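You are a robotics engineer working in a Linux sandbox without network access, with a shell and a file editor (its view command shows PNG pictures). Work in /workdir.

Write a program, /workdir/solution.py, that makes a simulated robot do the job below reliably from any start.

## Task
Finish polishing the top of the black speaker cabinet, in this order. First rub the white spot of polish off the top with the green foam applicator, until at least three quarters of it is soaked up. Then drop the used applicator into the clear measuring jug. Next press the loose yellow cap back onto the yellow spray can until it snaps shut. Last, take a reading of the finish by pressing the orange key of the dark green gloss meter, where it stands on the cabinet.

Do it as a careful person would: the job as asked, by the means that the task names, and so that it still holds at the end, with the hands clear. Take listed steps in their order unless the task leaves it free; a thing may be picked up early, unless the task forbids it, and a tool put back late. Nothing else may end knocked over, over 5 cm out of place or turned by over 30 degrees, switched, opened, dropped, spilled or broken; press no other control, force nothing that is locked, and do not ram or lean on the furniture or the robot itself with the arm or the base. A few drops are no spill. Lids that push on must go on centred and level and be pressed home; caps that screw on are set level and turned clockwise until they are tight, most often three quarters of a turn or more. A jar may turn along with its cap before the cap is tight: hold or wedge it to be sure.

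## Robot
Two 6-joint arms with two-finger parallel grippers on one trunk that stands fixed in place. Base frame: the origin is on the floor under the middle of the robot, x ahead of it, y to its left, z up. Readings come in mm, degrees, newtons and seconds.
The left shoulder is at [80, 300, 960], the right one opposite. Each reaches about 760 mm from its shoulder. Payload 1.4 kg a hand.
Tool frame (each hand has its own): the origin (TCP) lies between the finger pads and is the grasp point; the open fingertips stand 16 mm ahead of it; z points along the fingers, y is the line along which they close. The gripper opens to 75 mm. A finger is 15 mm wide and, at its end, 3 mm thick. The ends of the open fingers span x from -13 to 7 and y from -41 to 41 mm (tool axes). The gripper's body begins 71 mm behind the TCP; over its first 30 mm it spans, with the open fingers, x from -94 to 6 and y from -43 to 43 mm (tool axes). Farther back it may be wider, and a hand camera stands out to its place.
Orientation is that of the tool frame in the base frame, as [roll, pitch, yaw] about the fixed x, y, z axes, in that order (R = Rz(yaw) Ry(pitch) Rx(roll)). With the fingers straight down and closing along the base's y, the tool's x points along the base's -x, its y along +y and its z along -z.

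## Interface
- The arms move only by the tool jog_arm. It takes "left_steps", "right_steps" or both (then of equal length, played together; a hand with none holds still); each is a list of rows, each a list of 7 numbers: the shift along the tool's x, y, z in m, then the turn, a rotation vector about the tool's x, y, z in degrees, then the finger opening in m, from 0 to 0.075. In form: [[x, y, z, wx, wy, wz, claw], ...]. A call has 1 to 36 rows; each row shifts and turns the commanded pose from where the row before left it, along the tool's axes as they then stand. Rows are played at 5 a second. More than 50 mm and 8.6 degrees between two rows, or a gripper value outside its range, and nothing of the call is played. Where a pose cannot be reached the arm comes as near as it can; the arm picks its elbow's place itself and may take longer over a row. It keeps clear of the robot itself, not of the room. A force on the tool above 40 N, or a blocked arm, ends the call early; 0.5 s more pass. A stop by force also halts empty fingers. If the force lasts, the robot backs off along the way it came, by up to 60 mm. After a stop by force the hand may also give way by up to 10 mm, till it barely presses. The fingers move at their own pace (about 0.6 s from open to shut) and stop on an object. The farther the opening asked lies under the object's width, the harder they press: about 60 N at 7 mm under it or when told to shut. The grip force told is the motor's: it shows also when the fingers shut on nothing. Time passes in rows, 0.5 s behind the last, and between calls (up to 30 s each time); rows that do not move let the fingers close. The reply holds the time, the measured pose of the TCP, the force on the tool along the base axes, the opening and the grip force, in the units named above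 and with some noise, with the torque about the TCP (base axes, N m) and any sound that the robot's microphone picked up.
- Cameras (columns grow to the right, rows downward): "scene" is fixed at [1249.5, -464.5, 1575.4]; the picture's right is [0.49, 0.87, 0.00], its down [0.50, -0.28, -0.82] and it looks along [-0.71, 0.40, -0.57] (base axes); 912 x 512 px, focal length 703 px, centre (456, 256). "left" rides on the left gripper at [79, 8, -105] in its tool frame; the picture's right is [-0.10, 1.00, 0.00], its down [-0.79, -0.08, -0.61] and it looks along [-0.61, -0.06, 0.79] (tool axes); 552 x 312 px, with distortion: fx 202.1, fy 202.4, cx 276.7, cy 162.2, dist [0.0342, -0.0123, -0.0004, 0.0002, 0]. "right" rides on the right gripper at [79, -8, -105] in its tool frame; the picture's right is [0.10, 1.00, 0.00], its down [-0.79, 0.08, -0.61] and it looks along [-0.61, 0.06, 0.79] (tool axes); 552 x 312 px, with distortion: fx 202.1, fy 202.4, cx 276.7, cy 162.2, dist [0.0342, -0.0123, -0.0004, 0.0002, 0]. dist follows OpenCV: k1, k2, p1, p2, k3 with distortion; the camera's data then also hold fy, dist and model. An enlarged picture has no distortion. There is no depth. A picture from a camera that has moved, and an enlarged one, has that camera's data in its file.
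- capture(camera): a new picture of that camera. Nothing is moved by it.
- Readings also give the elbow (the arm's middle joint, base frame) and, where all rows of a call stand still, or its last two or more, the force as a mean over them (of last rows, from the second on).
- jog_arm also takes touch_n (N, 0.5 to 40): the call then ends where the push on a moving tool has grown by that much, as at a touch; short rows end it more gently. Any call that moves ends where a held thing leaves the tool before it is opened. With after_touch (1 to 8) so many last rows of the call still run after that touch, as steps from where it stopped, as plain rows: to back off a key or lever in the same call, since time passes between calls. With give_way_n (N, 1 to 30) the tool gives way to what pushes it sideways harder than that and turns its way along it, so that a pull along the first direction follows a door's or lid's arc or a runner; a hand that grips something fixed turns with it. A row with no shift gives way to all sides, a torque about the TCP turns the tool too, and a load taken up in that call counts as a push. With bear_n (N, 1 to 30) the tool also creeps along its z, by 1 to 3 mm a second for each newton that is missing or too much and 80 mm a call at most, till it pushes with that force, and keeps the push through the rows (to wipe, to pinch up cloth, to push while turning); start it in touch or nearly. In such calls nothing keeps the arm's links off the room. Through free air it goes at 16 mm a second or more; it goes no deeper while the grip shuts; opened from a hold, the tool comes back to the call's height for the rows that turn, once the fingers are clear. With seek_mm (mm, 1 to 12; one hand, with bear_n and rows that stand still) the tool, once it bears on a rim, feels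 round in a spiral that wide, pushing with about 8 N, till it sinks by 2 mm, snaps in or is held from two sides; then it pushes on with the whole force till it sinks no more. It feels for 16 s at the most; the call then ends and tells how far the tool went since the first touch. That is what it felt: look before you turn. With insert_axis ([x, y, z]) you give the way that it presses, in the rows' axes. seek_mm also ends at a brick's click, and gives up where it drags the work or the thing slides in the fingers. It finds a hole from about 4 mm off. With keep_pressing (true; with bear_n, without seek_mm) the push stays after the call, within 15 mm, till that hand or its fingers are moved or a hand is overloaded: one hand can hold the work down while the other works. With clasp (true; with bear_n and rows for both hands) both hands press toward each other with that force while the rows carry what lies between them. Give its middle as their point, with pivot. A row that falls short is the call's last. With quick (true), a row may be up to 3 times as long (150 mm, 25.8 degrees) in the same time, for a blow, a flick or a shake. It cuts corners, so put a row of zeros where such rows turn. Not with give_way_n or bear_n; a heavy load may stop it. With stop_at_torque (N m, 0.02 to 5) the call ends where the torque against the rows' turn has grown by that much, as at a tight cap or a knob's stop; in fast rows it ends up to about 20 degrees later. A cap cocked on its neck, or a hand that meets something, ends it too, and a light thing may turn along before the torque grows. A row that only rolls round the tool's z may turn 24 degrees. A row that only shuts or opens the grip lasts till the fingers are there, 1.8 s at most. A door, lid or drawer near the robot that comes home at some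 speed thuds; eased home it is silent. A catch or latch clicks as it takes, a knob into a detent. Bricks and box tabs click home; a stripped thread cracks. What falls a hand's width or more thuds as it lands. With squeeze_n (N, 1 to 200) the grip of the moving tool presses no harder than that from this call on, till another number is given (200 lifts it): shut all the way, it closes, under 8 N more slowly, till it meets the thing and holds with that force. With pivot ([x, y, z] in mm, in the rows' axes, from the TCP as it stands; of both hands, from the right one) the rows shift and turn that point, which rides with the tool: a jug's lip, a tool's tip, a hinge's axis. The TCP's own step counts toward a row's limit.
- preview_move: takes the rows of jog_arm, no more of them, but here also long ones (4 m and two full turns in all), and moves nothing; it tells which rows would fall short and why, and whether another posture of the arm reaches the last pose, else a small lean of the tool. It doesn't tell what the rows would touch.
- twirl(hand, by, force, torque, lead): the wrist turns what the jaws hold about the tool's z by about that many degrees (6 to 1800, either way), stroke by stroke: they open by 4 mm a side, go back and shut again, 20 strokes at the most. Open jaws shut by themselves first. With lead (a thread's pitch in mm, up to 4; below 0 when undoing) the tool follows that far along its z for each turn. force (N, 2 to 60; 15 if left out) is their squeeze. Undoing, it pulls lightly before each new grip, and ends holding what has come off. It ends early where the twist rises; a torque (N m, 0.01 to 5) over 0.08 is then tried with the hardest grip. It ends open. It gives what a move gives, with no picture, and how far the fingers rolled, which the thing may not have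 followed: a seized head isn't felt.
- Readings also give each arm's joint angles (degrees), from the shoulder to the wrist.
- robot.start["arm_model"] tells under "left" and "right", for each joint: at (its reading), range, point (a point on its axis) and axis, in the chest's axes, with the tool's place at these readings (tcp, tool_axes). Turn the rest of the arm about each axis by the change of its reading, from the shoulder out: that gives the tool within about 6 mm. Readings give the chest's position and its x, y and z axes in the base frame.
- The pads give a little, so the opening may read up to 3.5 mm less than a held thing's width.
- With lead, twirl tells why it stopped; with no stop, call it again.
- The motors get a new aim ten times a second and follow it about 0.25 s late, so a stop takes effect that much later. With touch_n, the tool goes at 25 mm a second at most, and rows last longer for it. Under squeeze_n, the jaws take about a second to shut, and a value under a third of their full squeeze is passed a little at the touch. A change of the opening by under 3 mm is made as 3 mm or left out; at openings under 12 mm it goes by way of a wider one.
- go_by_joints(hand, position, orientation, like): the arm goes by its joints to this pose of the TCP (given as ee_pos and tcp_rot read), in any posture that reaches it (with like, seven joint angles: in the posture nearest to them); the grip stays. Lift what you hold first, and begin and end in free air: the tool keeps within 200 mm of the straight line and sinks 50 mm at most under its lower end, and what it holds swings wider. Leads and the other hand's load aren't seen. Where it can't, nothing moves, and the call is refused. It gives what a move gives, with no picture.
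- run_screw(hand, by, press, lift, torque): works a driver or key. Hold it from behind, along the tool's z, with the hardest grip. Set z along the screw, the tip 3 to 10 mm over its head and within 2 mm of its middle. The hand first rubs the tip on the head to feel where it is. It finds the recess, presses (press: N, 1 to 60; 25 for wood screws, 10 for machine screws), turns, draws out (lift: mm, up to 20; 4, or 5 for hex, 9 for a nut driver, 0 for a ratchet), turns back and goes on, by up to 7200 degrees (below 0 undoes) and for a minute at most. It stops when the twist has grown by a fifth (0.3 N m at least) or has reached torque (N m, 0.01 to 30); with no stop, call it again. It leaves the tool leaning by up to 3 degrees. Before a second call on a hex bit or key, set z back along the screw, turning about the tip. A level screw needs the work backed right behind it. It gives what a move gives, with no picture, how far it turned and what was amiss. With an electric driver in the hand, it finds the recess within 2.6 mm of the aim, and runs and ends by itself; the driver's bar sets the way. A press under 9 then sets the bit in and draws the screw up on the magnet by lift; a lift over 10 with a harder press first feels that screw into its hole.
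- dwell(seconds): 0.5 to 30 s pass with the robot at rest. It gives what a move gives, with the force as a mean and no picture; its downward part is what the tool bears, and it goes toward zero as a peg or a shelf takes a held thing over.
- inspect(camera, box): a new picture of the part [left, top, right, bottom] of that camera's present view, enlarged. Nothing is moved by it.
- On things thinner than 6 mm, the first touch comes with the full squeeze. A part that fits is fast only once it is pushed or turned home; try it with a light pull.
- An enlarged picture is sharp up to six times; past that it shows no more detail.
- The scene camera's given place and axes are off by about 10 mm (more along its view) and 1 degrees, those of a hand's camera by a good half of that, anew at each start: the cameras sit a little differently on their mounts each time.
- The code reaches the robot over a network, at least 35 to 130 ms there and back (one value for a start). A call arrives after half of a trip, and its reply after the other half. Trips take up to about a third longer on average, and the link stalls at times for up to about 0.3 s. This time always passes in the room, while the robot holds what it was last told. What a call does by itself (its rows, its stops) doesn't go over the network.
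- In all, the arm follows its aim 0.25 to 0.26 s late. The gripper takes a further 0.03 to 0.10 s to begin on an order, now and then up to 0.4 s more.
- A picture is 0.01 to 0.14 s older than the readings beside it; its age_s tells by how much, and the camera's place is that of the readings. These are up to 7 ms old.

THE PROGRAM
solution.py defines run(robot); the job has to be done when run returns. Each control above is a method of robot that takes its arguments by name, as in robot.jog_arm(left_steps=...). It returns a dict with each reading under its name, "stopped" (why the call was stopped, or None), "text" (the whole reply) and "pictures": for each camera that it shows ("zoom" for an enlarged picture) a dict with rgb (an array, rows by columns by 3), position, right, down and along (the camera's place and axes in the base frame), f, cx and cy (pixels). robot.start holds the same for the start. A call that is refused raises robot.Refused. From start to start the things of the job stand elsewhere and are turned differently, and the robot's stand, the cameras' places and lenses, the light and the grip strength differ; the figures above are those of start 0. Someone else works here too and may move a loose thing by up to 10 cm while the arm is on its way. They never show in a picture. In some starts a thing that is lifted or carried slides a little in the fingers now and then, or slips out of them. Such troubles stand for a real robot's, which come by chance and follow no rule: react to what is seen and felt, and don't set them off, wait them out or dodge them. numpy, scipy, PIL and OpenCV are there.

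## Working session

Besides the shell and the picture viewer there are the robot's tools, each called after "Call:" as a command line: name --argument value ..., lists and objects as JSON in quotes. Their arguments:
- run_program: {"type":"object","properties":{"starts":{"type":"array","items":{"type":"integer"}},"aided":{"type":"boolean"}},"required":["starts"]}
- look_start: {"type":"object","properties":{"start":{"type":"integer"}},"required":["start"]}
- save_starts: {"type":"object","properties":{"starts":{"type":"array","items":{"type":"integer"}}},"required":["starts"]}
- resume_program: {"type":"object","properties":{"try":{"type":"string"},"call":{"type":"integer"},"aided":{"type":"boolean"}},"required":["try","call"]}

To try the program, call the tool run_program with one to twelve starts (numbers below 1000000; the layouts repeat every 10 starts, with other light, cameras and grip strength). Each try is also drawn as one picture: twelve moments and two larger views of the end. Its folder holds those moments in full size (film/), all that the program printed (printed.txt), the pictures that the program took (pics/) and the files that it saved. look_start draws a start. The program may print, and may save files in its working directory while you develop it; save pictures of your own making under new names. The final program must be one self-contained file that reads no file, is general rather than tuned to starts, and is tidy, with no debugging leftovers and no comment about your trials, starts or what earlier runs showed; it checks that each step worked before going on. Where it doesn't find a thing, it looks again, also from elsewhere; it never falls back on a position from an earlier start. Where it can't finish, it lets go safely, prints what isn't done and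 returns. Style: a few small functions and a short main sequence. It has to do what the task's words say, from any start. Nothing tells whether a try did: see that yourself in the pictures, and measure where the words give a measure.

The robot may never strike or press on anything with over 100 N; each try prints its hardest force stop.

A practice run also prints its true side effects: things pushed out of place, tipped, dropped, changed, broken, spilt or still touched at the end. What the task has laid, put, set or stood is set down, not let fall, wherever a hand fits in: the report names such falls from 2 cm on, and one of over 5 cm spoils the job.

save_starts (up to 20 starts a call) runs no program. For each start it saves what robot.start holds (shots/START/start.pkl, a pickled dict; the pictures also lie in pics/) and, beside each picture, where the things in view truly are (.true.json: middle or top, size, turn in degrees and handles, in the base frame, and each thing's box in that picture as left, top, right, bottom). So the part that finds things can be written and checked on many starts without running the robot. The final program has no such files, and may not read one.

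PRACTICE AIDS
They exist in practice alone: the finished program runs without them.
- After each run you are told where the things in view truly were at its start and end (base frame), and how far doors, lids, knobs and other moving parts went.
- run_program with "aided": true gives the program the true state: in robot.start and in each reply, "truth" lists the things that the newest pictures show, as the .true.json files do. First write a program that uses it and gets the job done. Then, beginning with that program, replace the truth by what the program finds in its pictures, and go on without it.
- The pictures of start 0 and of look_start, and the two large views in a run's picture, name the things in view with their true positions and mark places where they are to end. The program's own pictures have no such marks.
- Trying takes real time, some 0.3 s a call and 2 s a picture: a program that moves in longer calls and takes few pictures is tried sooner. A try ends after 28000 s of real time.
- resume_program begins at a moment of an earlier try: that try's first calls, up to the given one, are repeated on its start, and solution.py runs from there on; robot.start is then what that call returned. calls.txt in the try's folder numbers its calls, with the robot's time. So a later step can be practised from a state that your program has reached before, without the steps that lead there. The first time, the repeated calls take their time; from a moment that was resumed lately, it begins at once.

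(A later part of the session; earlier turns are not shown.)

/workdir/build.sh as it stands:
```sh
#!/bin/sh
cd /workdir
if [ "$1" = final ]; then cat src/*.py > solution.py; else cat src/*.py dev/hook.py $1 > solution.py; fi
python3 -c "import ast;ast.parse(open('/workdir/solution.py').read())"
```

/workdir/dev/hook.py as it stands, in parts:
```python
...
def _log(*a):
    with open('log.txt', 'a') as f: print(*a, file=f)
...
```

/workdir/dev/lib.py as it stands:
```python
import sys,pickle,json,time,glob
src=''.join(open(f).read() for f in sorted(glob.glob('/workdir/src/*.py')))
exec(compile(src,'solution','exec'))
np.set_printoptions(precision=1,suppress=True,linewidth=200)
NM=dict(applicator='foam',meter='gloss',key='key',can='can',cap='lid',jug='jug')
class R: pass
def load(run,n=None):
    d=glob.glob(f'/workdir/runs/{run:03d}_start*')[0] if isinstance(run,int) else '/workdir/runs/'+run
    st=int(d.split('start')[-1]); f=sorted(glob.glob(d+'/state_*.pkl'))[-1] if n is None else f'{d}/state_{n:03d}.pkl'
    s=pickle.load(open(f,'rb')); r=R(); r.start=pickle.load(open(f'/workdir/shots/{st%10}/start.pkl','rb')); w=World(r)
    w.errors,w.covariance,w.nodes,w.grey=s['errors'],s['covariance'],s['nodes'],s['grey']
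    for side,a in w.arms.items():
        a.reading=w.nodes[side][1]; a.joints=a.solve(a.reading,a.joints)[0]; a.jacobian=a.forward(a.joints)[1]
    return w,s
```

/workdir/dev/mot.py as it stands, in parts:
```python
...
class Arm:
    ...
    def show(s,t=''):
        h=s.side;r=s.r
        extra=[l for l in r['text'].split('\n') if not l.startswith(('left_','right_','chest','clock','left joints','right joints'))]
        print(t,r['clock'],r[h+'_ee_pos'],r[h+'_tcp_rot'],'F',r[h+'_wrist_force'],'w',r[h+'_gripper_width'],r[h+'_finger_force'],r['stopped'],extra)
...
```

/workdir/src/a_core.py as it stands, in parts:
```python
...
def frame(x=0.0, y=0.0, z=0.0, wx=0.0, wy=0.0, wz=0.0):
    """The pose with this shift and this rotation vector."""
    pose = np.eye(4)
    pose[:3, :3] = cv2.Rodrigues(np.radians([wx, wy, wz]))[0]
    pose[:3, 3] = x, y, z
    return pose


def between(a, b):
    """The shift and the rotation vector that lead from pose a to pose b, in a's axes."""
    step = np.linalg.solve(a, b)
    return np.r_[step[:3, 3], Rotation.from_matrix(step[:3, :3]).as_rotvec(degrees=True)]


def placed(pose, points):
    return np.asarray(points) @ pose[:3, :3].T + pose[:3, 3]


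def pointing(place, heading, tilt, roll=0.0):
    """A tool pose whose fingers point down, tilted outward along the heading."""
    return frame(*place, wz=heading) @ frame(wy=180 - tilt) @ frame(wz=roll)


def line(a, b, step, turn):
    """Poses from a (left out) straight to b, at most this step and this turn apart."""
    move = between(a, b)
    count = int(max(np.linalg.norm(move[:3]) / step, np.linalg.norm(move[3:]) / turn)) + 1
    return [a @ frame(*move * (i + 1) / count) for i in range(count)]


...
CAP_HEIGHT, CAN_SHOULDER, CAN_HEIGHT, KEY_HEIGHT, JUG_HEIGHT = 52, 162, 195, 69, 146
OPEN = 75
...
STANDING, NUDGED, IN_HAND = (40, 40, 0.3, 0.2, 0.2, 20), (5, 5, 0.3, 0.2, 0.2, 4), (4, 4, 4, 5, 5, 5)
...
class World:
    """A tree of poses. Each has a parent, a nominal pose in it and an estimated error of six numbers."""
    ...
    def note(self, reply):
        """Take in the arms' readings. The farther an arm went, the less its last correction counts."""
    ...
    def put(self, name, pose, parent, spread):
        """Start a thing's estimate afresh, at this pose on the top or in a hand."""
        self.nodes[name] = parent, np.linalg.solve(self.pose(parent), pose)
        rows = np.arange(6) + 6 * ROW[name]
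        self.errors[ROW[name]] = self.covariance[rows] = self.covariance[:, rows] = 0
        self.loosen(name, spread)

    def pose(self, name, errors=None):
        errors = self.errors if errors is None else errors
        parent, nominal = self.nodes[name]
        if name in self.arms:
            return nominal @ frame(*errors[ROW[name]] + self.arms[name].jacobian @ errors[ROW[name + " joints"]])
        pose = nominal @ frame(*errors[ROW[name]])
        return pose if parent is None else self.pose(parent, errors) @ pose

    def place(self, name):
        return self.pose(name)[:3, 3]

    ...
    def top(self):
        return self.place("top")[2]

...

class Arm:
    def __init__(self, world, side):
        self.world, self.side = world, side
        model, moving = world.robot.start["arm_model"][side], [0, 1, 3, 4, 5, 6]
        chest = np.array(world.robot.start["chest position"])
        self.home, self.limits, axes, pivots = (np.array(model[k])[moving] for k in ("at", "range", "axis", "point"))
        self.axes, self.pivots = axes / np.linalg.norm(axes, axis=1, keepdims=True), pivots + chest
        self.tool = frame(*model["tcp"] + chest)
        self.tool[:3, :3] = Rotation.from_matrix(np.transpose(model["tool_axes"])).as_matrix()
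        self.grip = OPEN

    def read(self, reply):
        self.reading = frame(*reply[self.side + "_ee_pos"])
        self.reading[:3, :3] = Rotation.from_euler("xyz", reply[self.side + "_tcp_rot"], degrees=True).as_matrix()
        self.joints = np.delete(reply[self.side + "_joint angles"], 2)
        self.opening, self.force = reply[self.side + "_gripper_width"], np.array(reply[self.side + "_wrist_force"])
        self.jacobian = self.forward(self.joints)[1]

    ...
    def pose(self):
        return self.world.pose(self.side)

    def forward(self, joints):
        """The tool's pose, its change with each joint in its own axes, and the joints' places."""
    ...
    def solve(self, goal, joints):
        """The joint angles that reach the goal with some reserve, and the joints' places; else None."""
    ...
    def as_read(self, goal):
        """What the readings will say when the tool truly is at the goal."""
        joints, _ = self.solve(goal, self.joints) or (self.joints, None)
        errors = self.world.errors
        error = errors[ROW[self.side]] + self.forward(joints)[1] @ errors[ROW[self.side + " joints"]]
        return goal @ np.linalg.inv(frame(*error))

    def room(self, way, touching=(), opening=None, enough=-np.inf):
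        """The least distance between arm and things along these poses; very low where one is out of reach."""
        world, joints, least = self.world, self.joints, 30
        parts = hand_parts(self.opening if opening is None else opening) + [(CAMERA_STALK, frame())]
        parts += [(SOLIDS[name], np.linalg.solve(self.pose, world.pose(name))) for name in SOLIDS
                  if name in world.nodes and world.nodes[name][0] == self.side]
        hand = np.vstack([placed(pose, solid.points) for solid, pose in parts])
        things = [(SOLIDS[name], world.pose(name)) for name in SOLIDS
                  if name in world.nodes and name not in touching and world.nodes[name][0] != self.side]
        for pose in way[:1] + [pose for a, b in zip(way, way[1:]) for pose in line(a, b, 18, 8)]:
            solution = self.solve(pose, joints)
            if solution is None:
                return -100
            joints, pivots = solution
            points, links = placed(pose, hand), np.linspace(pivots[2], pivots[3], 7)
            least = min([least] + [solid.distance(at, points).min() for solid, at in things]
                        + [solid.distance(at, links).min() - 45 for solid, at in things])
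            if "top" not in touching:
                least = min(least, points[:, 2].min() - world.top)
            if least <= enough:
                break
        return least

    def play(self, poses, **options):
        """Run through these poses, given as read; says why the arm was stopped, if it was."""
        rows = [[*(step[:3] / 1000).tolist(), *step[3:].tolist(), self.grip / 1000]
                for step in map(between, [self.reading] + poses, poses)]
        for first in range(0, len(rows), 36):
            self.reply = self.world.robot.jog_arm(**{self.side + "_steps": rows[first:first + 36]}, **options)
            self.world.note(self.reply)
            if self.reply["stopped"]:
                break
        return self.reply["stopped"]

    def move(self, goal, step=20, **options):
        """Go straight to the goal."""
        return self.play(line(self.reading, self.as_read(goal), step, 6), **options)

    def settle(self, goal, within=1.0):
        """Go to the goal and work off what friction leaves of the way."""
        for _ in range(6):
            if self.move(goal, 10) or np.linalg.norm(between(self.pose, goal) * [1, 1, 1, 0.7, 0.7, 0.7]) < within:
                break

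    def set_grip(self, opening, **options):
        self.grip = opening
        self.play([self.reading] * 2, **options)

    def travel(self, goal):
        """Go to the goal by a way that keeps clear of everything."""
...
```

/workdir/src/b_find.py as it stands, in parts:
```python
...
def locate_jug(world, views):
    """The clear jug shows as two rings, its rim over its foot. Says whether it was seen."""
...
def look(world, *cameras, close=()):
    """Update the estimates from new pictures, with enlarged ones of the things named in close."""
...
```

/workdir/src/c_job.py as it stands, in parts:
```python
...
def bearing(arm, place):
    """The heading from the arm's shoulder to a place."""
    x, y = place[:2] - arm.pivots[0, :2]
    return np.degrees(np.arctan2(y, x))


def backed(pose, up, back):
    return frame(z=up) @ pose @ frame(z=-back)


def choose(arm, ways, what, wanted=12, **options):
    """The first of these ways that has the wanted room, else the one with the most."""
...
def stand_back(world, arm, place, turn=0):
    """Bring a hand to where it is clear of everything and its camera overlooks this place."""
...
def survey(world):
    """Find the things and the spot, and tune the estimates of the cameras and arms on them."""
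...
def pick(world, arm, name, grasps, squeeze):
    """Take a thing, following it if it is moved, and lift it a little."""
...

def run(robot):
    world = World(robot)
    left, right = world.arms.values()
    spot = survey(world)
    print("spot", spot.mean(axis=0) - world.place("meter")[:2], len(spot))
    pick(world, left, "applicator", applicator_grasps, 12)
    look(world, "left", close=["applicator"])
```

```bash
cd /workdir; cat > dev/t_fric.py <<'E'
from lib import *
import matplotlib; matplotlib.use('Agg')
E
python3 -c "import matplotlib" 2>&1; cat > dev/t_fric.py <<'E'
from lib import *
im=np.full((4*250,6*250,3),255,np.uint8); row=0
for st in (0,1):
    r=R(); r.start=pickle.load(open(f'/workdir/shots/{st}/start.pkl','rb')); w=World(r)
    D=pickle.load(open(f'runs/008_start{st}/fric.pkl','rb'))
    for side in ('left','right'):
        a=w.arms[side]; d=[e for e in D if e[0]==side][1:]
        lag=[];mv=[];q=[]
        for k,(s,cmd,rd,j,F) in enumerate(d):
            J=a.forward(j)[1]; lag.append(np.linalg.solve(J,between(rd,cmd)))
            mv.append(np.linalg.solve(J,between(d[k-1][2],rd)) if k else np.zeros(6))
        lag,mv=np.array(lag)[1:],np.array(mv)[1:]
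        for j in range(6):
            ox,oy=j*250+125,row*250+125
            cv2.line(im,(ox-120,oy),(ox+120,oy),(200,200,200)); cv2.line(im,(ox,oy-120),(ox,oy+120),(200,200,200))
            for t in (-1,1): cv2.line(im,(ox-120,oy+t*50),(ox+120,oy+t*50),(230,230,230))
            for m,l in zip(mv[:,j],lag[:,j]): cv2.circle(im,(int(ox+np.clip(m,-3,3)*40),int(oy-l*50)),2,(0,0,200),-1)
        up=[np.median(lag[mv[:,j]>.25,j]) for j in range(6)]; dn=[np.median(lag[mv[:,j]<-.25,j]) for j in range(6)]
        np.set_printoptions(precision=2); print(st,side,'half band',(np.array(up)-dn)/2,'mid',(np.array(up)+dn)/2)
        row+=1
print(np.round(J,1))
cv2.imwrite('dev/a.png',im)
E
python3 dev/t_fric.py
```

```text
Traceback (most recent call last):
  File "<string>", line 1, in <module>
    import matplotlib
ModuleNotFoundError: No module named 'matplotlib'
0 left half band [0.24 0.56 0.14 0.26 0.31 0.19] mid [ 0.09  0.22 -1.8   1.75  0.03  0.06]
0 right half band [0.24 0.62 0.33 0.2  0.24 0.3 ] mid [-0.03  0.22 -1.64  1.37 -0.11 -0.1 ]
1 left half band [0.16 0.64 0.2  0.17 0.31 0.28] mid [ 0.07  0.34 -2.02  1.85  0.04  0.04]
1 right half band [0.21 0.62 0.22 0.26 0.24 0.29] mid [ 0.07  0.4  -2.45  2.07  0.1   0.02]
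[[-2.   4.4  6.4  4.   0.8  0. ]
 [ 8.  -0.2  1.2  1.3 -2.8  0.8]
 [ 1.5  6.8  2.9 -0.7 -0.2 -0. ]
 [-0.6 -0.3 -0.3 -0.3  1.   0. ]
 [-0.   0.9  0.9  0.9  0.3  0. ]
 [-0.8  0.2  0.2  0.2  0.   1. ]]
```

View /workdir/dev/a.png

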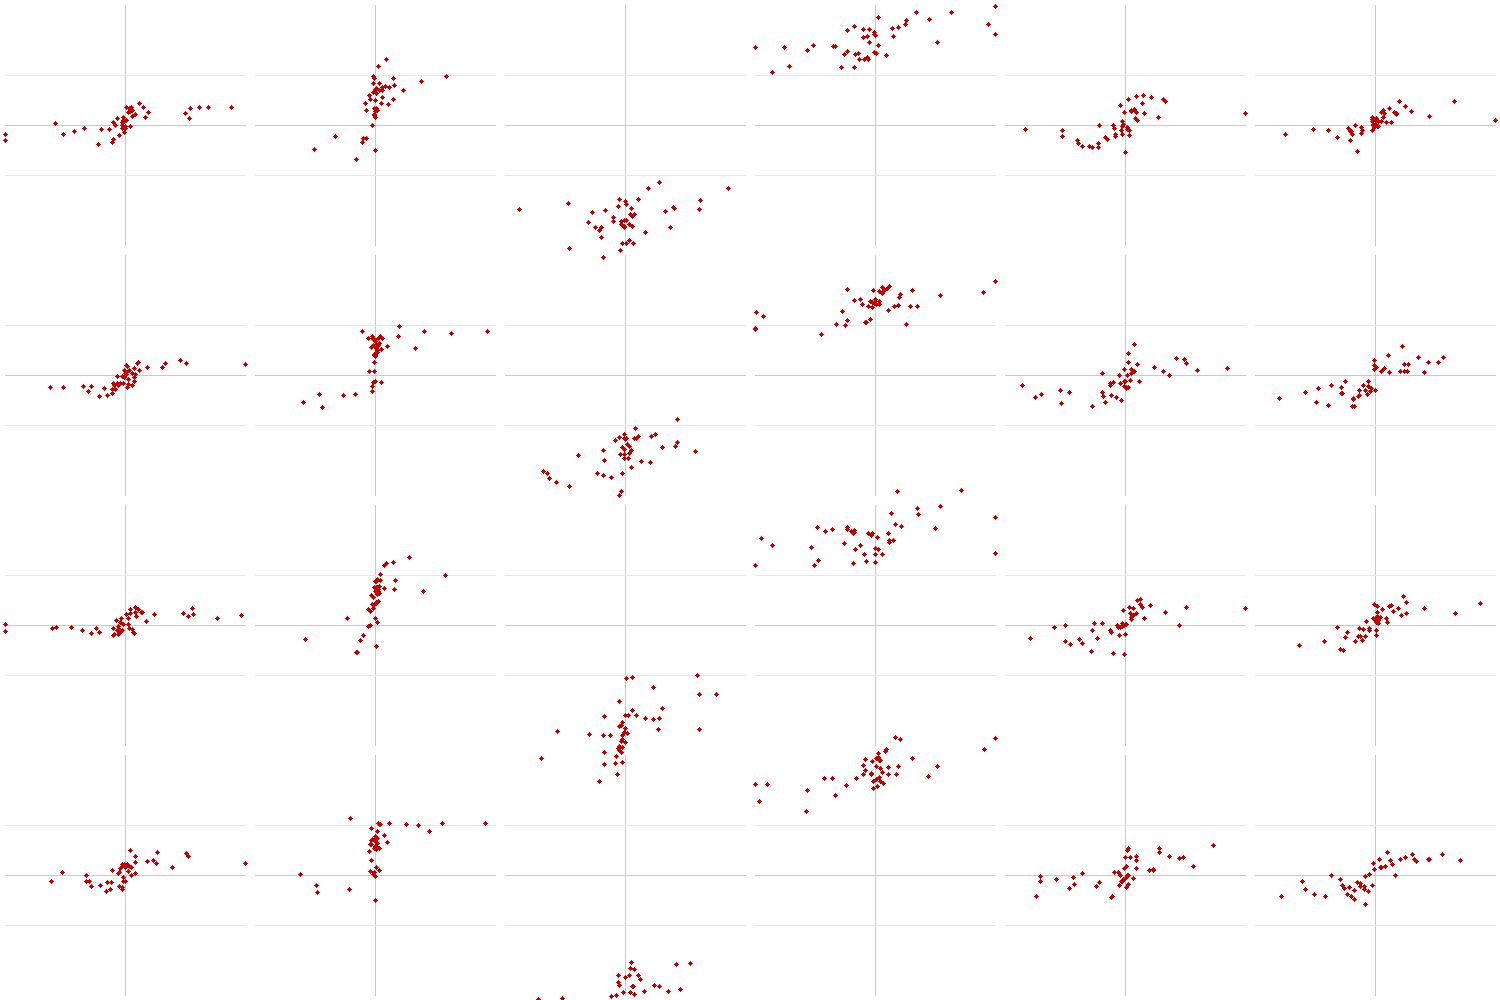

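```bash
cd /workdir; python3 - <<'E'
s=open('/workdir/src/a_core.py').read()
a=s.index('    def play(self'); b=s.index('        for first in range(0, len(rows), 36):')
s=s[:a]+'''    def play(self, poses, **options):
        """Run through these poses, given as read; says why the arm was stopped, if it was.

        A joint that reverses is sent farther by the play that its friction makes.
        """
        rows, joints = [], self.joints
        for step in map(between, [self.reading] + poses, poses):
            jacobian = self.forward(joints)[1]
            turn = np.linalg.solve(jacobian.T @ jacobian + 0.002 * np.eye(6), jacobian.T @ step)
            lag = np.clip(self.lag + 4 * turn, -FRICTION, FRICTION)
            step, joints, self.lag = step + jacobian @ (lag - self.lag), joints + turn, lag
            rows.append([*(step[:3] / 1000).tolist(), *step[3:].tolist(), self.grip / 1000])
'''+s[b:]
s=s.replace("        self.grip = OPEN\n","        self.grip, self.lag = OPEN, np.zeros(6)\n")
s=s.replace("self.as_read(goal), step, 6), **options)","self.as_read(goal), step, 5), **options)")
s=s.replace('''class Arm:
''','''FRICTION = np.array([0.22, 0.55, 0.55, 0.25, 0.27, 0.24])  # how far each joint trails its command


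class Arm:
''')
open('/workdir/src/a_core.py','w').write(s)
E
cat > dev/p_fric.py <<'E'


def _run0(robot):
    global FRICTION
    world = World(robot); F0 = FRICTION.copy()
    for arm, y in zip(world.arms.values(), (330, -400)):
        arm.move(frame(z=130) @ arm.pose)
        base = pointing((500, y, 1040), 0, 38); arm.move(base)
        for k in ((0, 1) if y > 0 else (1.25, 1)):
            FRICTION = F0 * k; rng = np.random.default_rng(1); E = []
            for i in range(7):
                goal = base @ frame(*rng.normal(size=3) * (12 if i % 2 else 3), *rng.normal(size=3)); e = []
                for j in range(4):
                    arm.move(goal, 10); b = between(arm.pose, goal); e.append([np.linalg.norm(b[:3]), np.linalg.norm(b[3:])])
                E.append(e)
            _log('RES', arm.side, k, np.mean(E, 0).T.round(2).tolist(), np.max(E, 0)[:, 0])
E
./build.sh dev/p_fric.py
```

```text
(no output)
```

Call:
run_program --starts '[1]' --aided true

```text
start 1: the program ran to its end; ended at 100 s after 116 calls; force stops 0; side effects: none; picture: runs/009_start1/film.png
truly, at the start (base frame, mm): green foam applicator middle [540.0, 220.0, 767.0]; measuring jug middle [540.0, 365.0, 823.0], turned 90.0 degrees; furniture polish can middle [466.0, -117.0, 847.0], turned -106.0 degrees; orange meter key middle [573.0, -30.0, 816.0], slid to -0.0 (shut 0.0, open 3.0); masking disc middle [542.0, 271.0, 747.0], turned 90.0 degrees; masking disc middle [543.0, 478.0, 747.0], turned 127.0 degrees; lid middle [600.0, -140.0, 776.0], turned 90.0 degrees; gloss meter middle [540.0, -30.0, 781.0], turned 90.0 degrees; masked speaker cabinet middle [542.0, 355.0, 584.0], turned 90.0 degrees; masking disc middle [543.0, 684.0, 747.0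], turned 164.0 degrees
truly, at the end (base frame, mm): green foam applicator middle [540.0, 220.0, 767.0]; measuring jug middle [540.0, 365.0, 823.0], turned 90.0 degrees; furniture polish can middle [466.0, -117.0, 847.0], turned -106.0 degrees; orange meter key middle [573.0, -30.0, 816.0], slid to -0.0 (shut 0.0, open 3.0); masking disc middle [542.0, 271.0, 747.0], turned 90.0 degrees; masking disc middle [543.0, 478.0, 747.0], turned 127.0 degrees; lid middle [600.0, -140.0, 776.0], turned 90.0 degrees; gloss meter middle [540.0, -30.0, 781.0], turned 90.0 degrees
truly, parts that move: orange meter key slides from 0 (shut) to 3 (open) mm: -0 at the start, -0 to -0 on the way, -0 at the end
```

```bash
cd /workdir; grep RES runs/009*/log.txt
```

```text
RES left 0 [[3.34, 1.37, 1.43, 1.6], [0.75, 0.27, 0.25, 0.29]] [7.  2.4 2.2 2.5]
RES left 1 [[2.62, 1.84, 1.97, 1.21], [0.51, 0.35, 0.29, 0.21]] [4.6 4.  2.9 2.7]
RES right 1.25 [[3.03, 2.16, 3.7, 3.52], [0.51, 0.41, 0.47, 0.52]] [4.9 3.9 6.5 6.9]
RES right 1 [[2.23, 2.54, 3.79, 2.94], [0.4, 0.35, 0.42, 0.42]] [4.5 5.1 7.6 6.4]
```

```bash
cd /workdir; cat > dev/p_fric.py <<'E'


def _run0(robot):
    global FRICTION
    world = World(robot); F0 = FRICTION.copy(); FRICTION = F0 * 0
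    arm = world.arms['right']; np.set_printoptions(precision=2)
    arm.move(frame(z=130) @ arm.pose)
    base = pointing((500, -400, 1040), 0, 38); arm.move(base)
    for d in ((0, 0, -30), (0, 0, 30), (25, 25, 0)):
        arm.move(frame(*d) @ arm.pose, 10); r0 = arm.reading.copy()
        for t in (.5, 1, 3, 8):
            world.note(robot.dwell(seconds=t)); _log('RES', d, t, (arm.reading - r0)[:3, 3], np.linalg.solve(arm.jacobian, between(r0, arm.reading)))
    for ax in (0, 2):
        r0 = arm.reading.copy(); out = []
        for s in [1] * 12 + [-1] * 22:
            d = np.zeros(3); d[ax] = s
            arm.play([frame(*d) @ arm.reading]); out.append((arm.reading - r0)[:3, 3])
        _log('RES', ax, '\nRES '.join(str(o.round(1).tolist()) for o in np.array(out).T))
E
./build.sh dev/p_fric.py
```

```text
(no output)
```

Call:
run_program --starts '[1]' --aided true

```text
start 1: the program ran to its end; ended at 105 s after 85 calls; force stops 0; side effects: none; picture: runs/010_start1/film.png
truly, at the start (base frame, mm): green foam applicator middle [540.0, 220.0, 767.0]; measuring jug middle [540.0, 365.0, 823.0], turned 90.0 degrees; furniture polish can middle [466.0, -117.0, 847.0], turned -106.0 degrees; orange meter key middle [573.0, -30.0, 816.0], slid to -0.0 (shut 0.0, open 3.0); masking disc middle [542.0, 271.0, 747.0], turned 90.0 degrees; masking disc middle [543.0, 478.0, 747.0], turned 127.0 degrees; lid middle [600.0, -140.0, 776.0], turned 90.0 degrees; gloss meter middle [540.0, -30.0, 781.0], turned 90.0 degrees; masked speaker cabinet middle [542.0, 355.0, 584.0], turned 90.0 degrees; masking disc middle [543.0, 684.0, 747.0], turned 164.0 degrees
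truly, at the end (base frame, mm): green foam applicator middle [540.0, 220.0, 767.0]; measuring jug middle [540.0, 365.0, 823.0], turned 90.0 degrees; furniture polish can middle [466.0, -117.0, 847.0], turned -106.0 degrees; orange meter key middle [573.0, -30.0, 816.0], slid to -0.0 (shut 0.0, open 3.0); masking disc middle [542.0, 271.0, 747.0], turned 90.0 degrees; masking disc middle [543.0, 478.0, 747.0], turned 127.0 degrees; masked speaker cabinet middle [542.0, 355.0, 584.0], turned 90.0 degrees; lid middle [600.0, -140.0, 776.0], turned 90.0 degrees; gloss meter middle [540.0, -30.0, 781.0], turned 90.0 degrees; masking disc middle [543.0, 684.0, 747.0], turned 164.0 degrees
truly, parts that move: orange meter key slides from 0 (shut) to 3 (open) mm: -0 at the start, -0 to -0 on the way, -0 at the end
```

```bash
cd /workdir; grep RES runs/010*/log.txt | sed 's/, / /g'
```

```text
RES (0 0 -30) 0.5 [-0.1 -0.1 -0.1] [-0.02 -0.02  0.04 -0.02 -0.01 -0.01]
RES (0 0 -30) 1 [-0.2 -0.1 -0.1] [-0.02 -0.04  0.07 -0.03 -0.01 -0.02]
RES (0 0 -30) 3 [-0.3 -0.2 -0.1] [-0.04 -0.05  0.09 -0.03 -0.02 -0.03]
RES (0 0 -30) 8 [-0.5 -0.3 -0.1] [-0.06 -0.09  0.14 -0.04 -0.04 -0.05]
RES (0 0 30) 0.5 [ 0.  -0.1  0.1] [ 0.03 -0.01 -0.   -0.01  0.11  0.03]
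RES (0 0 30) 1 [ 0.1 -0.1  0.3] [ 0.03  0.02 -0.09  0.05  0.12  0.03]
RES (0 0 30) 3 [ 0.1 -0.2  0.5] [ 0.01 -0.06  0.02 -0.07  0.08  0.02]
RES (0 0 30) 8 [ 0.2 -0.6  1.5] [-0.05  0.02 -0.33  0.19  0.05 -0.02]
RES (25 25 0) 0.5 [ 0.1  0.1 -0.2] [-0.02  0.03  0.   -0.02 -0.11 -0.02]
RES (25 25 0) 1 [ 0.1  0.1 -0.2] [-0.02  0.03  0.   -0.02 -0.11 -0.02]
RES (25 25 0) 3 [ 0.1  0.3 -0.3] [ 0.    0.01  0.05 -0.05 -0.1   0.  ]
RES (25 25 0) 8 [ 0.2  0.5 -0.4] [ 0.03  0.02  0.06 -0.07 -0.08  0.03]
RES 0 [0.2 1.6 1.5 3.6 4.5 5.7 5.7 7.1 7.1 9.3 9.4 9.9 9.7 9.7 9.6 9.2 7.8 6.5 5.0 5.0 4.5 3.0 1.3 0.5 -0.4 -1.7 -3.0 -4.1 -5.1 -5.2 -6.6 -7.3 -8.0 -9.4]
RES [-0.1 0.0 -0.1 -0.5 -0.9 -1.0 -1.0 -1.0 -1.0 -0.9 -0.8 -1.1 -1.1 -1.1 -1.1 -1.0 -0.7 -0.2 -0.3 -0.3 -0.6 -0.8 -0.3 -0.3 -0.2 -0.1 -0.1 0.1 0.5 0.5 0.0 0.2 0.8 0.7]
RES [-0.2 -0.2 -0.1 0.0 0.9 1.0 1.0 1.0 1.1 1.4 1.1 0.4 0.8 0.8 0.8 -0.7 -3.1 -6.0 -6.6 -6.7 -6.3 -5.5 -6.4 -5.8 -6.5 -6.6 -6.0 -6.7 -6.0 -6.1 -6.5 -6.2 -6.5 -7.0]
RES 2 [-0.1 0.0 0.1 0.2 0.2 -0.3 0.3 -0.3 -0.4 -0.2 -0.3 -0.2 -0.3 -0.3 -0.4 -0.7 -0.7 -0.9 -0.4 -0.7 -0.8 -0.5 -0.4 0.1 0.1 -0.4 -0.5 -0.3 0.4 -0.4 -0.3 -0.2 -0.2 0.0]
RES [-0.1 -0.2 -0.1 -0.2 -0.3 0.1 0.1 -0.1 -0.2 -0.1 -0.3 0.1 -0.1 -0.2 -0.4 -0.4 -0.6 -0.3 0.0 -0.1 -0.2 0.2 0.1 -0.9 -0.8 -0.4 -0.5 -0.5 -0.2 -0.5 -0.7 -0.2 -0.3 -0.1]
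RES [0.0 0.2 0.4 1.8 1.8 3.5 6.7 7.8 8.7 9.5 11.0 13.9 13.8 13.8 13.2 11.8 11.6 9.4 8.1 5.6 5.6 3.5 3.5 1.4 1.1 -1.3 -2.5 -2.7 -2.6 -4.1 -4.8 -6.5 -7.9 -9.8]
```

```bash
cd /workdir; python3 - <<'E'
s=open('/workdir/src/a_core.py').read()
s=s.replace("lag = np.clip(self.lag + 4 * turn, -FRICTION, FRICTION)","lag = np.where(abs(turn) > 0.25, np.sign(turn) * FRICTION, self.lag)")
s=s.replace("np.array([0.22, 0.55, 0.55, 0.25, 0.27, 0.24])","np.array([0.15, 0.45, 0.4, 0.18, 0.2, 0.15])")
s=s.replace('''    def settle(self, goal, within=1.0):''','''    def settle(self, goal, within=1.5):''')
open('/workdir/src/a_core.py','w').write(s)
s=open('/workdir/src/c_job.py').read()
a=s.index('def run(robot)')
s=s[:a]+'''def attitude(pose):
    """The heading and the tilt of a tool pose."""
    return np.degrees(np.arctan2(-pose[0, 1], pose[1, 1])), np.degrees(np.arcsin(pose[2, 0].clip(-1, 1) * -1))


def rub(world, arm, middle, height):
    """Rub the held applicator round on a place, with the tool's point at this height over the top."""
    heading, tilt = attitude(arm.pose)
    offset = np.linalg.solve(frame(*arm.pose[:3, 3], wz=heading), world.pose("applicator"))[:2, 3]
    angles = np.linspace(0, 2 * np.pi, 13)
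    ways = [[frame(*middle, world.top + height, wz=heading + turn)
             @ pointing((*(size * np.array([24 * np.sin(a), 12 * np.cos(a)]) - offset), 0), 0, tilt) for a in angles]
            for size, turn in product((1, 0.6), (0, 15, -15, 30, -30, 50, -50))]
    way = choose(arm, ways, "rub the spot", wanted=8, touching=("top",))
    arm.travel(backed(way[0], 35, 0))
    arm.settle(way[0], 2.5)
    for _ in range(2):
        loop = [arm.as_read(pose) for pose in way[1:]]
        arm.play(loop * 2)
    arm.move(backed(way[0], 50, 45))


def run(robot):
    world = World(robot)
    left, right = world.arms.values()
    spot = survey(world)
    print("spot", spot.mean(axis=0) - world.place("meter")[:2], len(spot))
    pick(world, left, "applicator", applicator_grasps, 9)
    look(world, "left", close=["applicator"])
    for height in (24, 21):
        rub(world, left, spot.mean(axis=0), height)
        look(world, "left", close=["applicator"])
'''
open('/workdir/src/c_job.py','w').write(s)
E
python3 - <<'E'
import sys; sys.path.insert(0,'/workdir/dev')
from lib import *
print(attitude(pointing((0,0,0),20,35)),attitude(pointing((0,0,0),-50,55)))
E
./build.sh
```

```text
(np.float64(20.0), np.float64(34.99999999999998)) (np.float64(-50.0), np.float64(54.99999999999999))
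```

Call:
run_program --starts '[0]' --aided true

```text
start 0: the program ran to its end; ended at 80 s after 63 calls; force stops 0; side effects: sponge g is still touched; picture: runs/011_start0/film.png
truly, at the start (base frame, mm): green foam applicator middle [546.0, 131.0, 767.0]; measuring jug middle [540.0, 265.0, 823.0], turned 90.0 degrees; furniture polish can middle [498.0, -219.0, 847.0], turned -78.0 degrees; orange meter key middle [573.0, -130.0, 816.0], slid to -0.0 (shut 0.0, open 3.0); masking disc middle [543.0, 378.0, 747.0], turned 127.0 degrees; masking disc middle [542.0, 171.0, 747.0], turned 90.0 degrees; lid middle [600.0, -240.0, 776.0], turned 90.0 degrees; gloss meter middle [540.0, -130.0, 781.0], turned 90.0 degrees; masked speaker cabinet middle [542.0, 255.0, 584.0], turned 90.0 degrees; masking disc middle [543.0, 584.0, 747.0], turned 164.0 degrees
truly, at the end (base frame, mm): green foam applicator middle [505.0, 8.0, 808.0]; measuring jug middle [540.0, 265.0, 823.0], turned 90.0 degrees; furniture polish can middle [498.0, -219.0, 847.0], turned -78.0 degrees; orange meter key middle [573.0, -130.0, 816.0], slid to -0.0 (shut 0.0, open 3.0); gloss meter middle [540.0, -130.0, 781.0], turned 90.0 degrees; masking disc middle [543.0, 171.0, 747.0], turned 90.0 degrees; lid middle [600.0, -240.0, 776.0], turned 90.0 degrees; masked speaker cabinet middle [542.0, 255.0, 583.0], turned 90.0 degrees; masking disc middle [543.0, 378.0, 747.0], turned 127.0 degrees
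truly, parts that move: orange meter key slides from 0 (shut) to 3 (open) mm: -0 at the start, -0 to -0 on the way, -0 at the end
spot [  1.8 109.1] 563
```

```bash
cd /workdir; cat > dev/show.sh <<'E'
#!/bin/sh
# show.sh RUNDIR k... : stacks the k-th last look pictures (lower half only if h) into dev/a.jpg
python3 - "$@" <<'P'
import sys,glob,cv2,numpy as np
d=glob.glob('/workdir/runs/'+sys.argv[1]+'*')[0]; f=sorted(glob.glob(d+'/look_*.jpg')); ims=[]
for k in sys.argv[2:]:
    h=k[-1] if k[-1] in 'tb' else ''; n=int(k.rstrip('tb'))
    im=cv2.imread(f[n] if n<0 else f'{d}/look_{n:03d}.jpg')
    ims.append(im[:360] if h=='t' else im[-360:] if h=='b' else im)
cv2.imwrite('/workdir/dev/a.jpg',np.vstack(ims))
P
E
chmod +x dev/show.sh; tail -n +9 runs/011*/log.txt | cut -c1-170; dev/show.sh 011 -3b -2 -1b
```

```text
 18 LOOK app 1.00 [-1,0,0] | met 0.89 [-2,0,1] | key 0.85 [-3,1,2] | can 0.74 [-2,0,1] | cap 1.00 [-3,0,1] | jug [-2,-1,1] top 751.2
 19 t=22 jog l n=6 move<settle<pick<run  pos=[527.9 128.8 806.9] F=[-2.3  0.2  2.4] w=75.0 g=0.1  
 20 t=23 jog l n=1 move<settle<pick<run  pos=[531.5 124.9 809.4] F=[-3.2  3.8  0.3] w=75.0 g=0.0  
 21 t=24 jog l n=1 move<settle<pick<run  pos=[527.8 126.2 804.9] F=[ 2.  -0.9  0.5] w=75.0 g=0.1  
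 22 t=25 jog l n=1 move<settle<pick<run  pos=[529.7 125.  808.2] F=[-4.7  3.6  1.1] w=75.0 g=0.1  
 26 LOOK app 1.00 [0,0,0] | met 0.94 [-2,0,1] | key 0.97 [-2,1,2] | can 0.74 [-2,1,1] | cap 1.00 [-3,0,1] | jug [-2,-1,1] top 751.0
 27 t=28 jog l n=4 move<settle<pick<run  pos=[543.5 128.4 780. ] F=[-3.6  1.3  1.8] w=75.0 g=0.0  
 28 t=29 jog l n=1 move<settle<pick<run  pos=[546.6 126.6 779.2] F=[-2.6  0.1  2.7] w=75.0 g=0.2  
 29 t=30 jog l n=1 move<settle<pick<run  pos=[545.5 127.1 777.9] F=[-5.7  3.2  1.3] w=75.0 g=0.1  
 30 t=33 jog l n=2 set_grip<pick<run<run {'squeeze_n': 9} pos=[547.1 127.2 778.9] F=[-2.   0.7  1.7] w=42.2 g=5.8  
 31 t=34 jog l n=4 move<pick<run<run  pos=[541.6 130.3 803.7] F=[ 0.6  0.3 -2.2] w=39.2 g=5.7  
 35 LOOK app 0.89 [0,1,0] | met 0.96 [-2,0,1] | key 1.00 [-3,0,1] | can 0.73 [-2,0,1] | cap 1.00 [-3,0,0] | jug [-2,-1,1] top 750.8
 36 t=38 jog l n=8 move<travel<rub<run  pos=[543.4 -16.6 820. ] F=[-7.1  7.4  0.4] w=39.2 g=5.6  
 37 t=40 jog l n=5 move<settle<rub<run  pos=[543.  -17.7 783.3] F=[-3.6  3.4  5.3] w=39.2 g=6.1  
 38 t=41 jog l n=1 move<settle<rub<run  pos=[542.8 -18.3 780.9] F=[-6.9  5.   5.6] w=39.2 g=7.2  
 39 t=42 jog l n=1 move<settle<rub<run  pos=[543.  -17.4 779.1] F=[-5.3  3.4  5.9] w=39.4 g=6.6  
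 40 t=42 jog l n=1 move<settle<rub<run  pos=[543.  -17.1 778.7] F=[ 1.2 -1.9  5.9] w=39.4 g=6.6  
 41 t=43 jog l n=1 move<settle<rub<run  pos=[542.9 -16.2 777. ] F=[-4.7  2.4  7.1] w=39.4 g=7.2  
 42 t=44 jog l n=1 move<settle<rub<run  pos=[542.2 -15.7 776.8] F=[-4.9  3.2  6.3] w=39.4 g=6.9  
 43 t=50 jog l n=24 rub<run<run  pos=[540.2 -21.6 776.9] F=[-8.3  4.   6.5] w=39.4 g=6.4  
 44 t=55 jog l n=24 rub<run<run  pos=[541.4 -18.5 776.3] F=[-6.3  2.9  6.2] w=39.4 g=7.1  
 45 t=57 jog l n=5 move<rub<run<run  pos=[498.5  -1.6 822.4] F=[ 3.9 -3.6 -1.4] w=39.2 g=5.4  
 49 LOOK app 0.90 [-3,1,-1] | met 0.86 [-2,0,1] | key 0.93 [-3,0,2] | can 0.73 [-3,0,2] | cap 0.86 [-3,-1,1] | jug [-2,-1,1] top 751.4
 50 t=60 jog l n=3 move<travel<rub<run  pos=[548.2 -15.  818.5] F=[-9.4  6.9  0.8] w=39.2 g=5.7  
 51 t=62 jog l n=5 move<settle<rub<run  pos=[547.5 -16.8 784.8] F=[-5.7  3.1  4.8] w=39.2 g=6.0  
 52 t=63 jog l n=2 move<settle<rub<run  pos=[547.7 -16.6 781.6] F=[-3.1  2.8  5.2] w=39.2 g=6.0  
 53 t=64 jog l n=1 move<settle<rub<run  pos=[547.3 -16.4 779.7] F=[-4.4  3.3  6.6] w=39.2 g=6.7  
 54 t=65 jog l n=1 move<settle<rub<run  pos=[547.  -15.5 777.8] F=[-7.5  3.7  6.1] w=39.4 g=6.9  
 55 t=66 jog l n=1 move<settle<rub<run  pos=[546.7 -15.6 777.6] F=[-0.3 -0.5  5.7] w=39.4 g=6.3  
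 56 t=66 jog l n=1 move<settle<rub<run  pos=[546.2 -14.9 776.8] F=[ 2.5 -3.5  4.7] w=39.4 g=7.7  
 57 t=72 jog l n=24 rub<run<run  pos=[546.  -18.9 776.7] F=[-8.5  4.7  6.6] w=39.4 g=6.6  
 58 t=77 jog l n=24 rub<run<run  pos=[545.6 -17.7 776.3] F=[-9.8  5.2  7.1] w=39.4 g=7.7  
 59 t=79 jog l n=5 move<rub<run<run  pos=[507.1   1.2 825. ] F=[-2.2  2.1 -2.1] w=39.2 g=5.6  
 63 LOOK app 0.91 [-3,2,0] | met 0.86 [-3,0,1] | key 0.86 [-3,0,2] | can 0.73 [-3,0,2] | cap 0.87 [-3,-1,1] | jug [-2,-1,1] top 751.4
real time 182
```

View /workdir/dev/a.jpg

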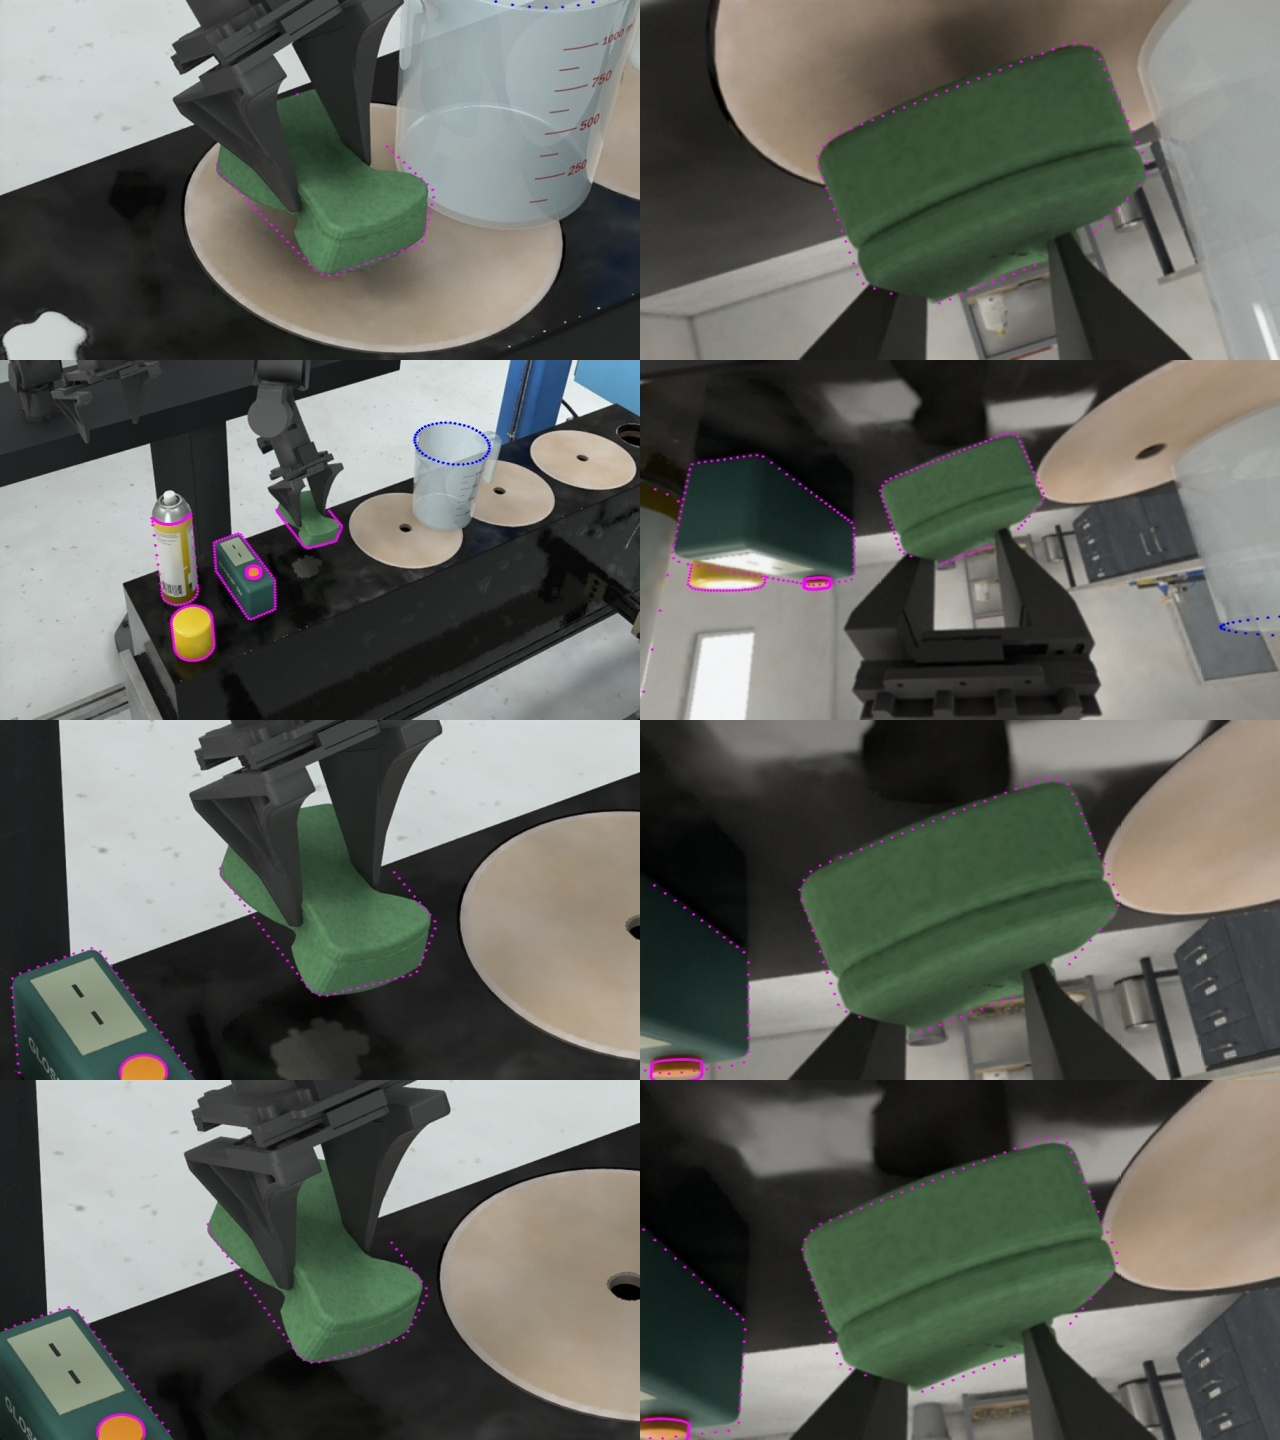

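```bash
cd /workdir; python3 - <<'E'
s=open('/workdir/src/c_job.py').read()
a=s.index('def run(robot)')
s=s[:a]+'''def drop_poses(world, arm):
    """Tool poses that hold the applicator end down over the jug's mouth, the best first."""
    jug, held = world.place("jug"), np.linalg.solve(arm.pose, world.pose("applicator"))
    ranked = []
    for turn, tilt, roll in product(range(-60, 61, 20), range(30, 121, 10), range(-105, 106, 15)):
        pose = pointing((0, 0, 0), bearing(arm, jug) + turn, tilt, roll)
        slant = np.degrees(np.arccos(abs((pose @ held)[2, 0])))
        swing = np.linalg.norm(between(arm.pose, pose)[3:])
        for up in range(-10, 50, 10) if slant < 32 else ():
            place = jug + [0, 0, JUG_HEIGHT + up] - placed(pose @ held, (0, 0, 16))
            ranked.append((up + slant + swing / 3, frame(*place) @ pose))
    return [pose for _, pose in sorted(ranked, key=lambda entry: entry[0])]


def drop(world, arm):
    ways = ([backed(pose, 70, 0), pose] for pose in drop_poses(world, arm))
    above, pose = choose(arm, ways, "reach over the jug", wanted=8, opening=OPEN, loaded=False)
    arm.travel(above)
    seen, views = look(world, arm.side, close=["jug"])
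    locate_jug(world, views)
    arm.settle(pose, 3)
    look(world, arm.side, close=["jug"])
    arm.set_grip(OPEN)
    world.nodes.pop("applicator")
    arm.move(above)
    look(world, arm.side, close=["jug"])
    stand_back(world, arm, world.place("jug"))
    look(world, arm.side, close=["jug"])


def cap_grasps(world, arm):
    place = world.place("cap") + [0, 0, 30]
    return [pointing(place, bearing(arm, place) + turn, tilt)
            for turn, tilt in product((0, 12, -12, 24, -24, 36, -36, 50, -50, 65, -65), (36, 44, 28, 20))]


def over_can(world, arm, height, turn):
    """The tool pose that holds the cap level, with its rim at this height on the can's axis."""
    held, can = np.linalg.solve(arm.pose, world.pose("cap")), world.place("can")
    spin = attitude(np.linalg.inv(held))[0]
    return frame(*can + [0, 0, height], wz=bearing(arm, can) + turn - spin) @ np.linalg.inv(held)


def cap_can(world, arm):
    pick(world, arm, "cap", cap_grasps, 35)
    look(world, arm.side, close=["cap"])
    arm.travel(over_can(world, arm, CAN_HEIGHT + 25, 0))
    for height in (CAN_HEIGHT + 6, CAN_HEIGHT - 12):
        look(world, arm.side, close=["cap", "can"])
        arm.settle(over_can(world, arm, height, 0))
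    look(world, arm.side, close=["cap", "can"])
    for height in range(CAN_HEIGHT - 15, CAN_SHOULDER - 14, -3):
        arm.move(over_can(world, arm, height, 0))
        print(height, (world.place("cap") - world.place("can")).round(1), arm.force, arm.reply["text"][:100] if arm.reply["stopped"] else "")
        if arm.force[2] > 30 or arm.reply["stopped"]:
            break
    look(world, arm.side, close=["cap", "can"])
    arm.set_grip(OPEN)
    world.put("cap", world.pose("cap"), "can", IN_HAND)
    arm.move(backed(arm.pose, 30, 50))
    look(world, arm.side, close=["cap", "can"])


def run(robot):
    world = World(robot)
    left, right = world.arms.values()
    spot = survey(world)
    pick(world, left, "applicator", applicator_grasps, 9)
    look(world, "left", close=["applicator"])
    drop(world, left)
    cap_can(world, right)
'''
open('/workdir/src/c_job.py','w').write(s)
s=open('/workdir/src/a_core.py').read()
s=s.replace("def room(self, way, touching=(), opening=None, enough=-np.inf):","def room(self, way, touching=(), opening=None, loaded=True, enough=-np.inf):")
s=s.replace("if name in world.nodes and world.nodes[name][0] == self.side]","if loaded and name in world.nodes and world.nodes[name][0] == self.side]")
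open('/workdir/src/a_core.py','w').write(s)
E
cat > dev/t_plan.py <<'E'
from lib import *
w,s=load(11); a=w.arms['left']; a.opening=39; t0=time.time()
P=drop_poses(w,a); print(len(P),time.time()-t0)
k=0
for i,p in enumerate(P):
    r=a.room([backed(p,70,0),p],opening=OPEN,loaded=False,enough=0)
    if r>6:
        print(i,round(r),p[:3,3]-w.place('jug'),p[:3,2]*10,p[:3,0]*10,a.solve(p,a.joints)[0],time.time()-t0); k+=1
        if k>5: break
print(a.limits.T)
E
python3 dev/t_plan.py
```

```text
336 0.1355440616607666
[[-148.  -88.    2.  -88.    2. -118.]
 [ 173.  118.  175.   88.  178.  118.]]
```

```bash
cd /workdir; cat > dev/t_plan.py <<'E'
from lib import *
w,s=load(11); a=w.arms['left']; a.opening=39; t0=time.time()
print(between(a.pose,w.pose('applicator')),a.joints)
P=drop_poses(w,a)
import collections
print(collections.Counter([round(a.room([backed(p,70,0),p],opening=OPEN,loaded=False)) for p in P]))
for tilt in (60,75,90,100,110,120):
    p=pointing(w.place('jug')+[0,0,180],bearing(a,w.place('jug')),tilt); r=a.solve(p,a.joints); print(tilt,r and r[0], a.room([p],opening=OPEN,loaded=False),np.degrees(np.arccos(abs((p@np.linalg.solve(a.pose,w.pose('applicator')))[2,0]))))
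E
python3 dev/t_plan.py
```

```text
[  21.9   -2.6   22.6   -8.1 -134.5  -20.2] [ 37.7  52.1  66.5  37.5 111.6  37.1]
Counter({-100: 336})
60 [  6.2  12.5 121.8 -14.3  90.    0. ] 19.937845283514946 74.21767679201403
75 [  6.1  13.9 135.4 -44.3  90.    0. ] 23.097453305792556 59.217699663798264
90 [  6.1  24.1 143.1 -77.2  90.    0. ] 25.99962543587253 44.217731223853505
100 None -100 34.21776357323938
110 None -100 24.217818570075913
120 None -100 14.217944488968662
```

```bash
cd /workdir; sed -i 's/product(range(-60, 61, 20), range(30, 121, 10), range(-105, 106, 15))/product(range(-80, 81, 20), range(30, 101, 10), range(-180, 180, 20))/; s/if slant < 32 else/if slant < 48 else/' src/c_job.py; cat > dev/t_plan.py <<'E'
from lib import *
w,s=load(11); a=w.arms['left']; a.opening=39
for dx in (0,50,-50):
    w.put('jug',frame(540+dx,250+2*abs(dx),751),'top',NUDGED); t0=time.time()
    P=drop_poses(w,a); k=0; held=np.linalg.solve(a.pose,w.pose('applicator'))
    for i,p in enumerate(P):
        r=a.room([backed(p,70,0),p],opening=OPEN,loaded=False,enough=0)
        if r>6:
            print(dx,i,round(r),p[:3,3]-w.place('jug'),'z',p[:3,2]*10,'slant',round(np.degrees(np.arccos(abs((p@held)[2,0])))),a.solve(p,a.joints)[0],round(time.time()-t0,1)); k+=1
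            if k>2: break
E
python3 dev/t_plan.py
```

```text
0 424 6 [ -4.6  15.5 167.7] z [ 2.6 -5.9 -7.7] slant 6 [-12.7  36.6  85.9  48.1  50.9 104.7] 2.0
0 501 6 [-11.1 -11.7 167.7] z [ 3.8  5.2 -7.7] slant 6 [  24.4   35.7   87.4   47.4  129.1 -104.9] 2.3
0 591 13 [-11.8  -0.9 167.2] z [ 9.9 -1.   0. ] slant 44 [  6.3  26.4 145.7 -82.   90.4   0. ] 2.6
50 420 6 [ -8.6 -13.7 167.7] z [ 2.7  5.8 -7.7] slant 6 [  11.2   46.2   69.5   53.2  128.8 -107.4] 1.9
50 514 6 [ -7.5  14.3 167.7] z [ 3.7 -5.2 -7.7] slant 6 [-22.1  47.3  67.6  54.1  51.3 107.2] 2.4
50 590 13 [-11.3  -3.2 167.2] z [10.   0.9  0. ] slant 44 [ -5.1  32.  133.2 -75.2  90.3   0. ] 2.7
-50 412 6 [ -8.3 -13.9 167.7] z [ 2.5  5.9 -7.7] slant 6 [  14.2   26.6  101.7   44.1  129.4 -101.8] 2.9
-50 525 6 [ -7.8  14.1 167.7] z [ 3.8 -5.2 -7.7] slant 6 [-27.6  27.2 100.8  44.2  50.7 101.9] 4.0
-50 674 8 [ -8.1 -13.4 170.5] z [ 2.   4.6 -8.7] slant 16 [  11.3   25.5   97.1   50.5  119.3 -103.9] 4.7
```

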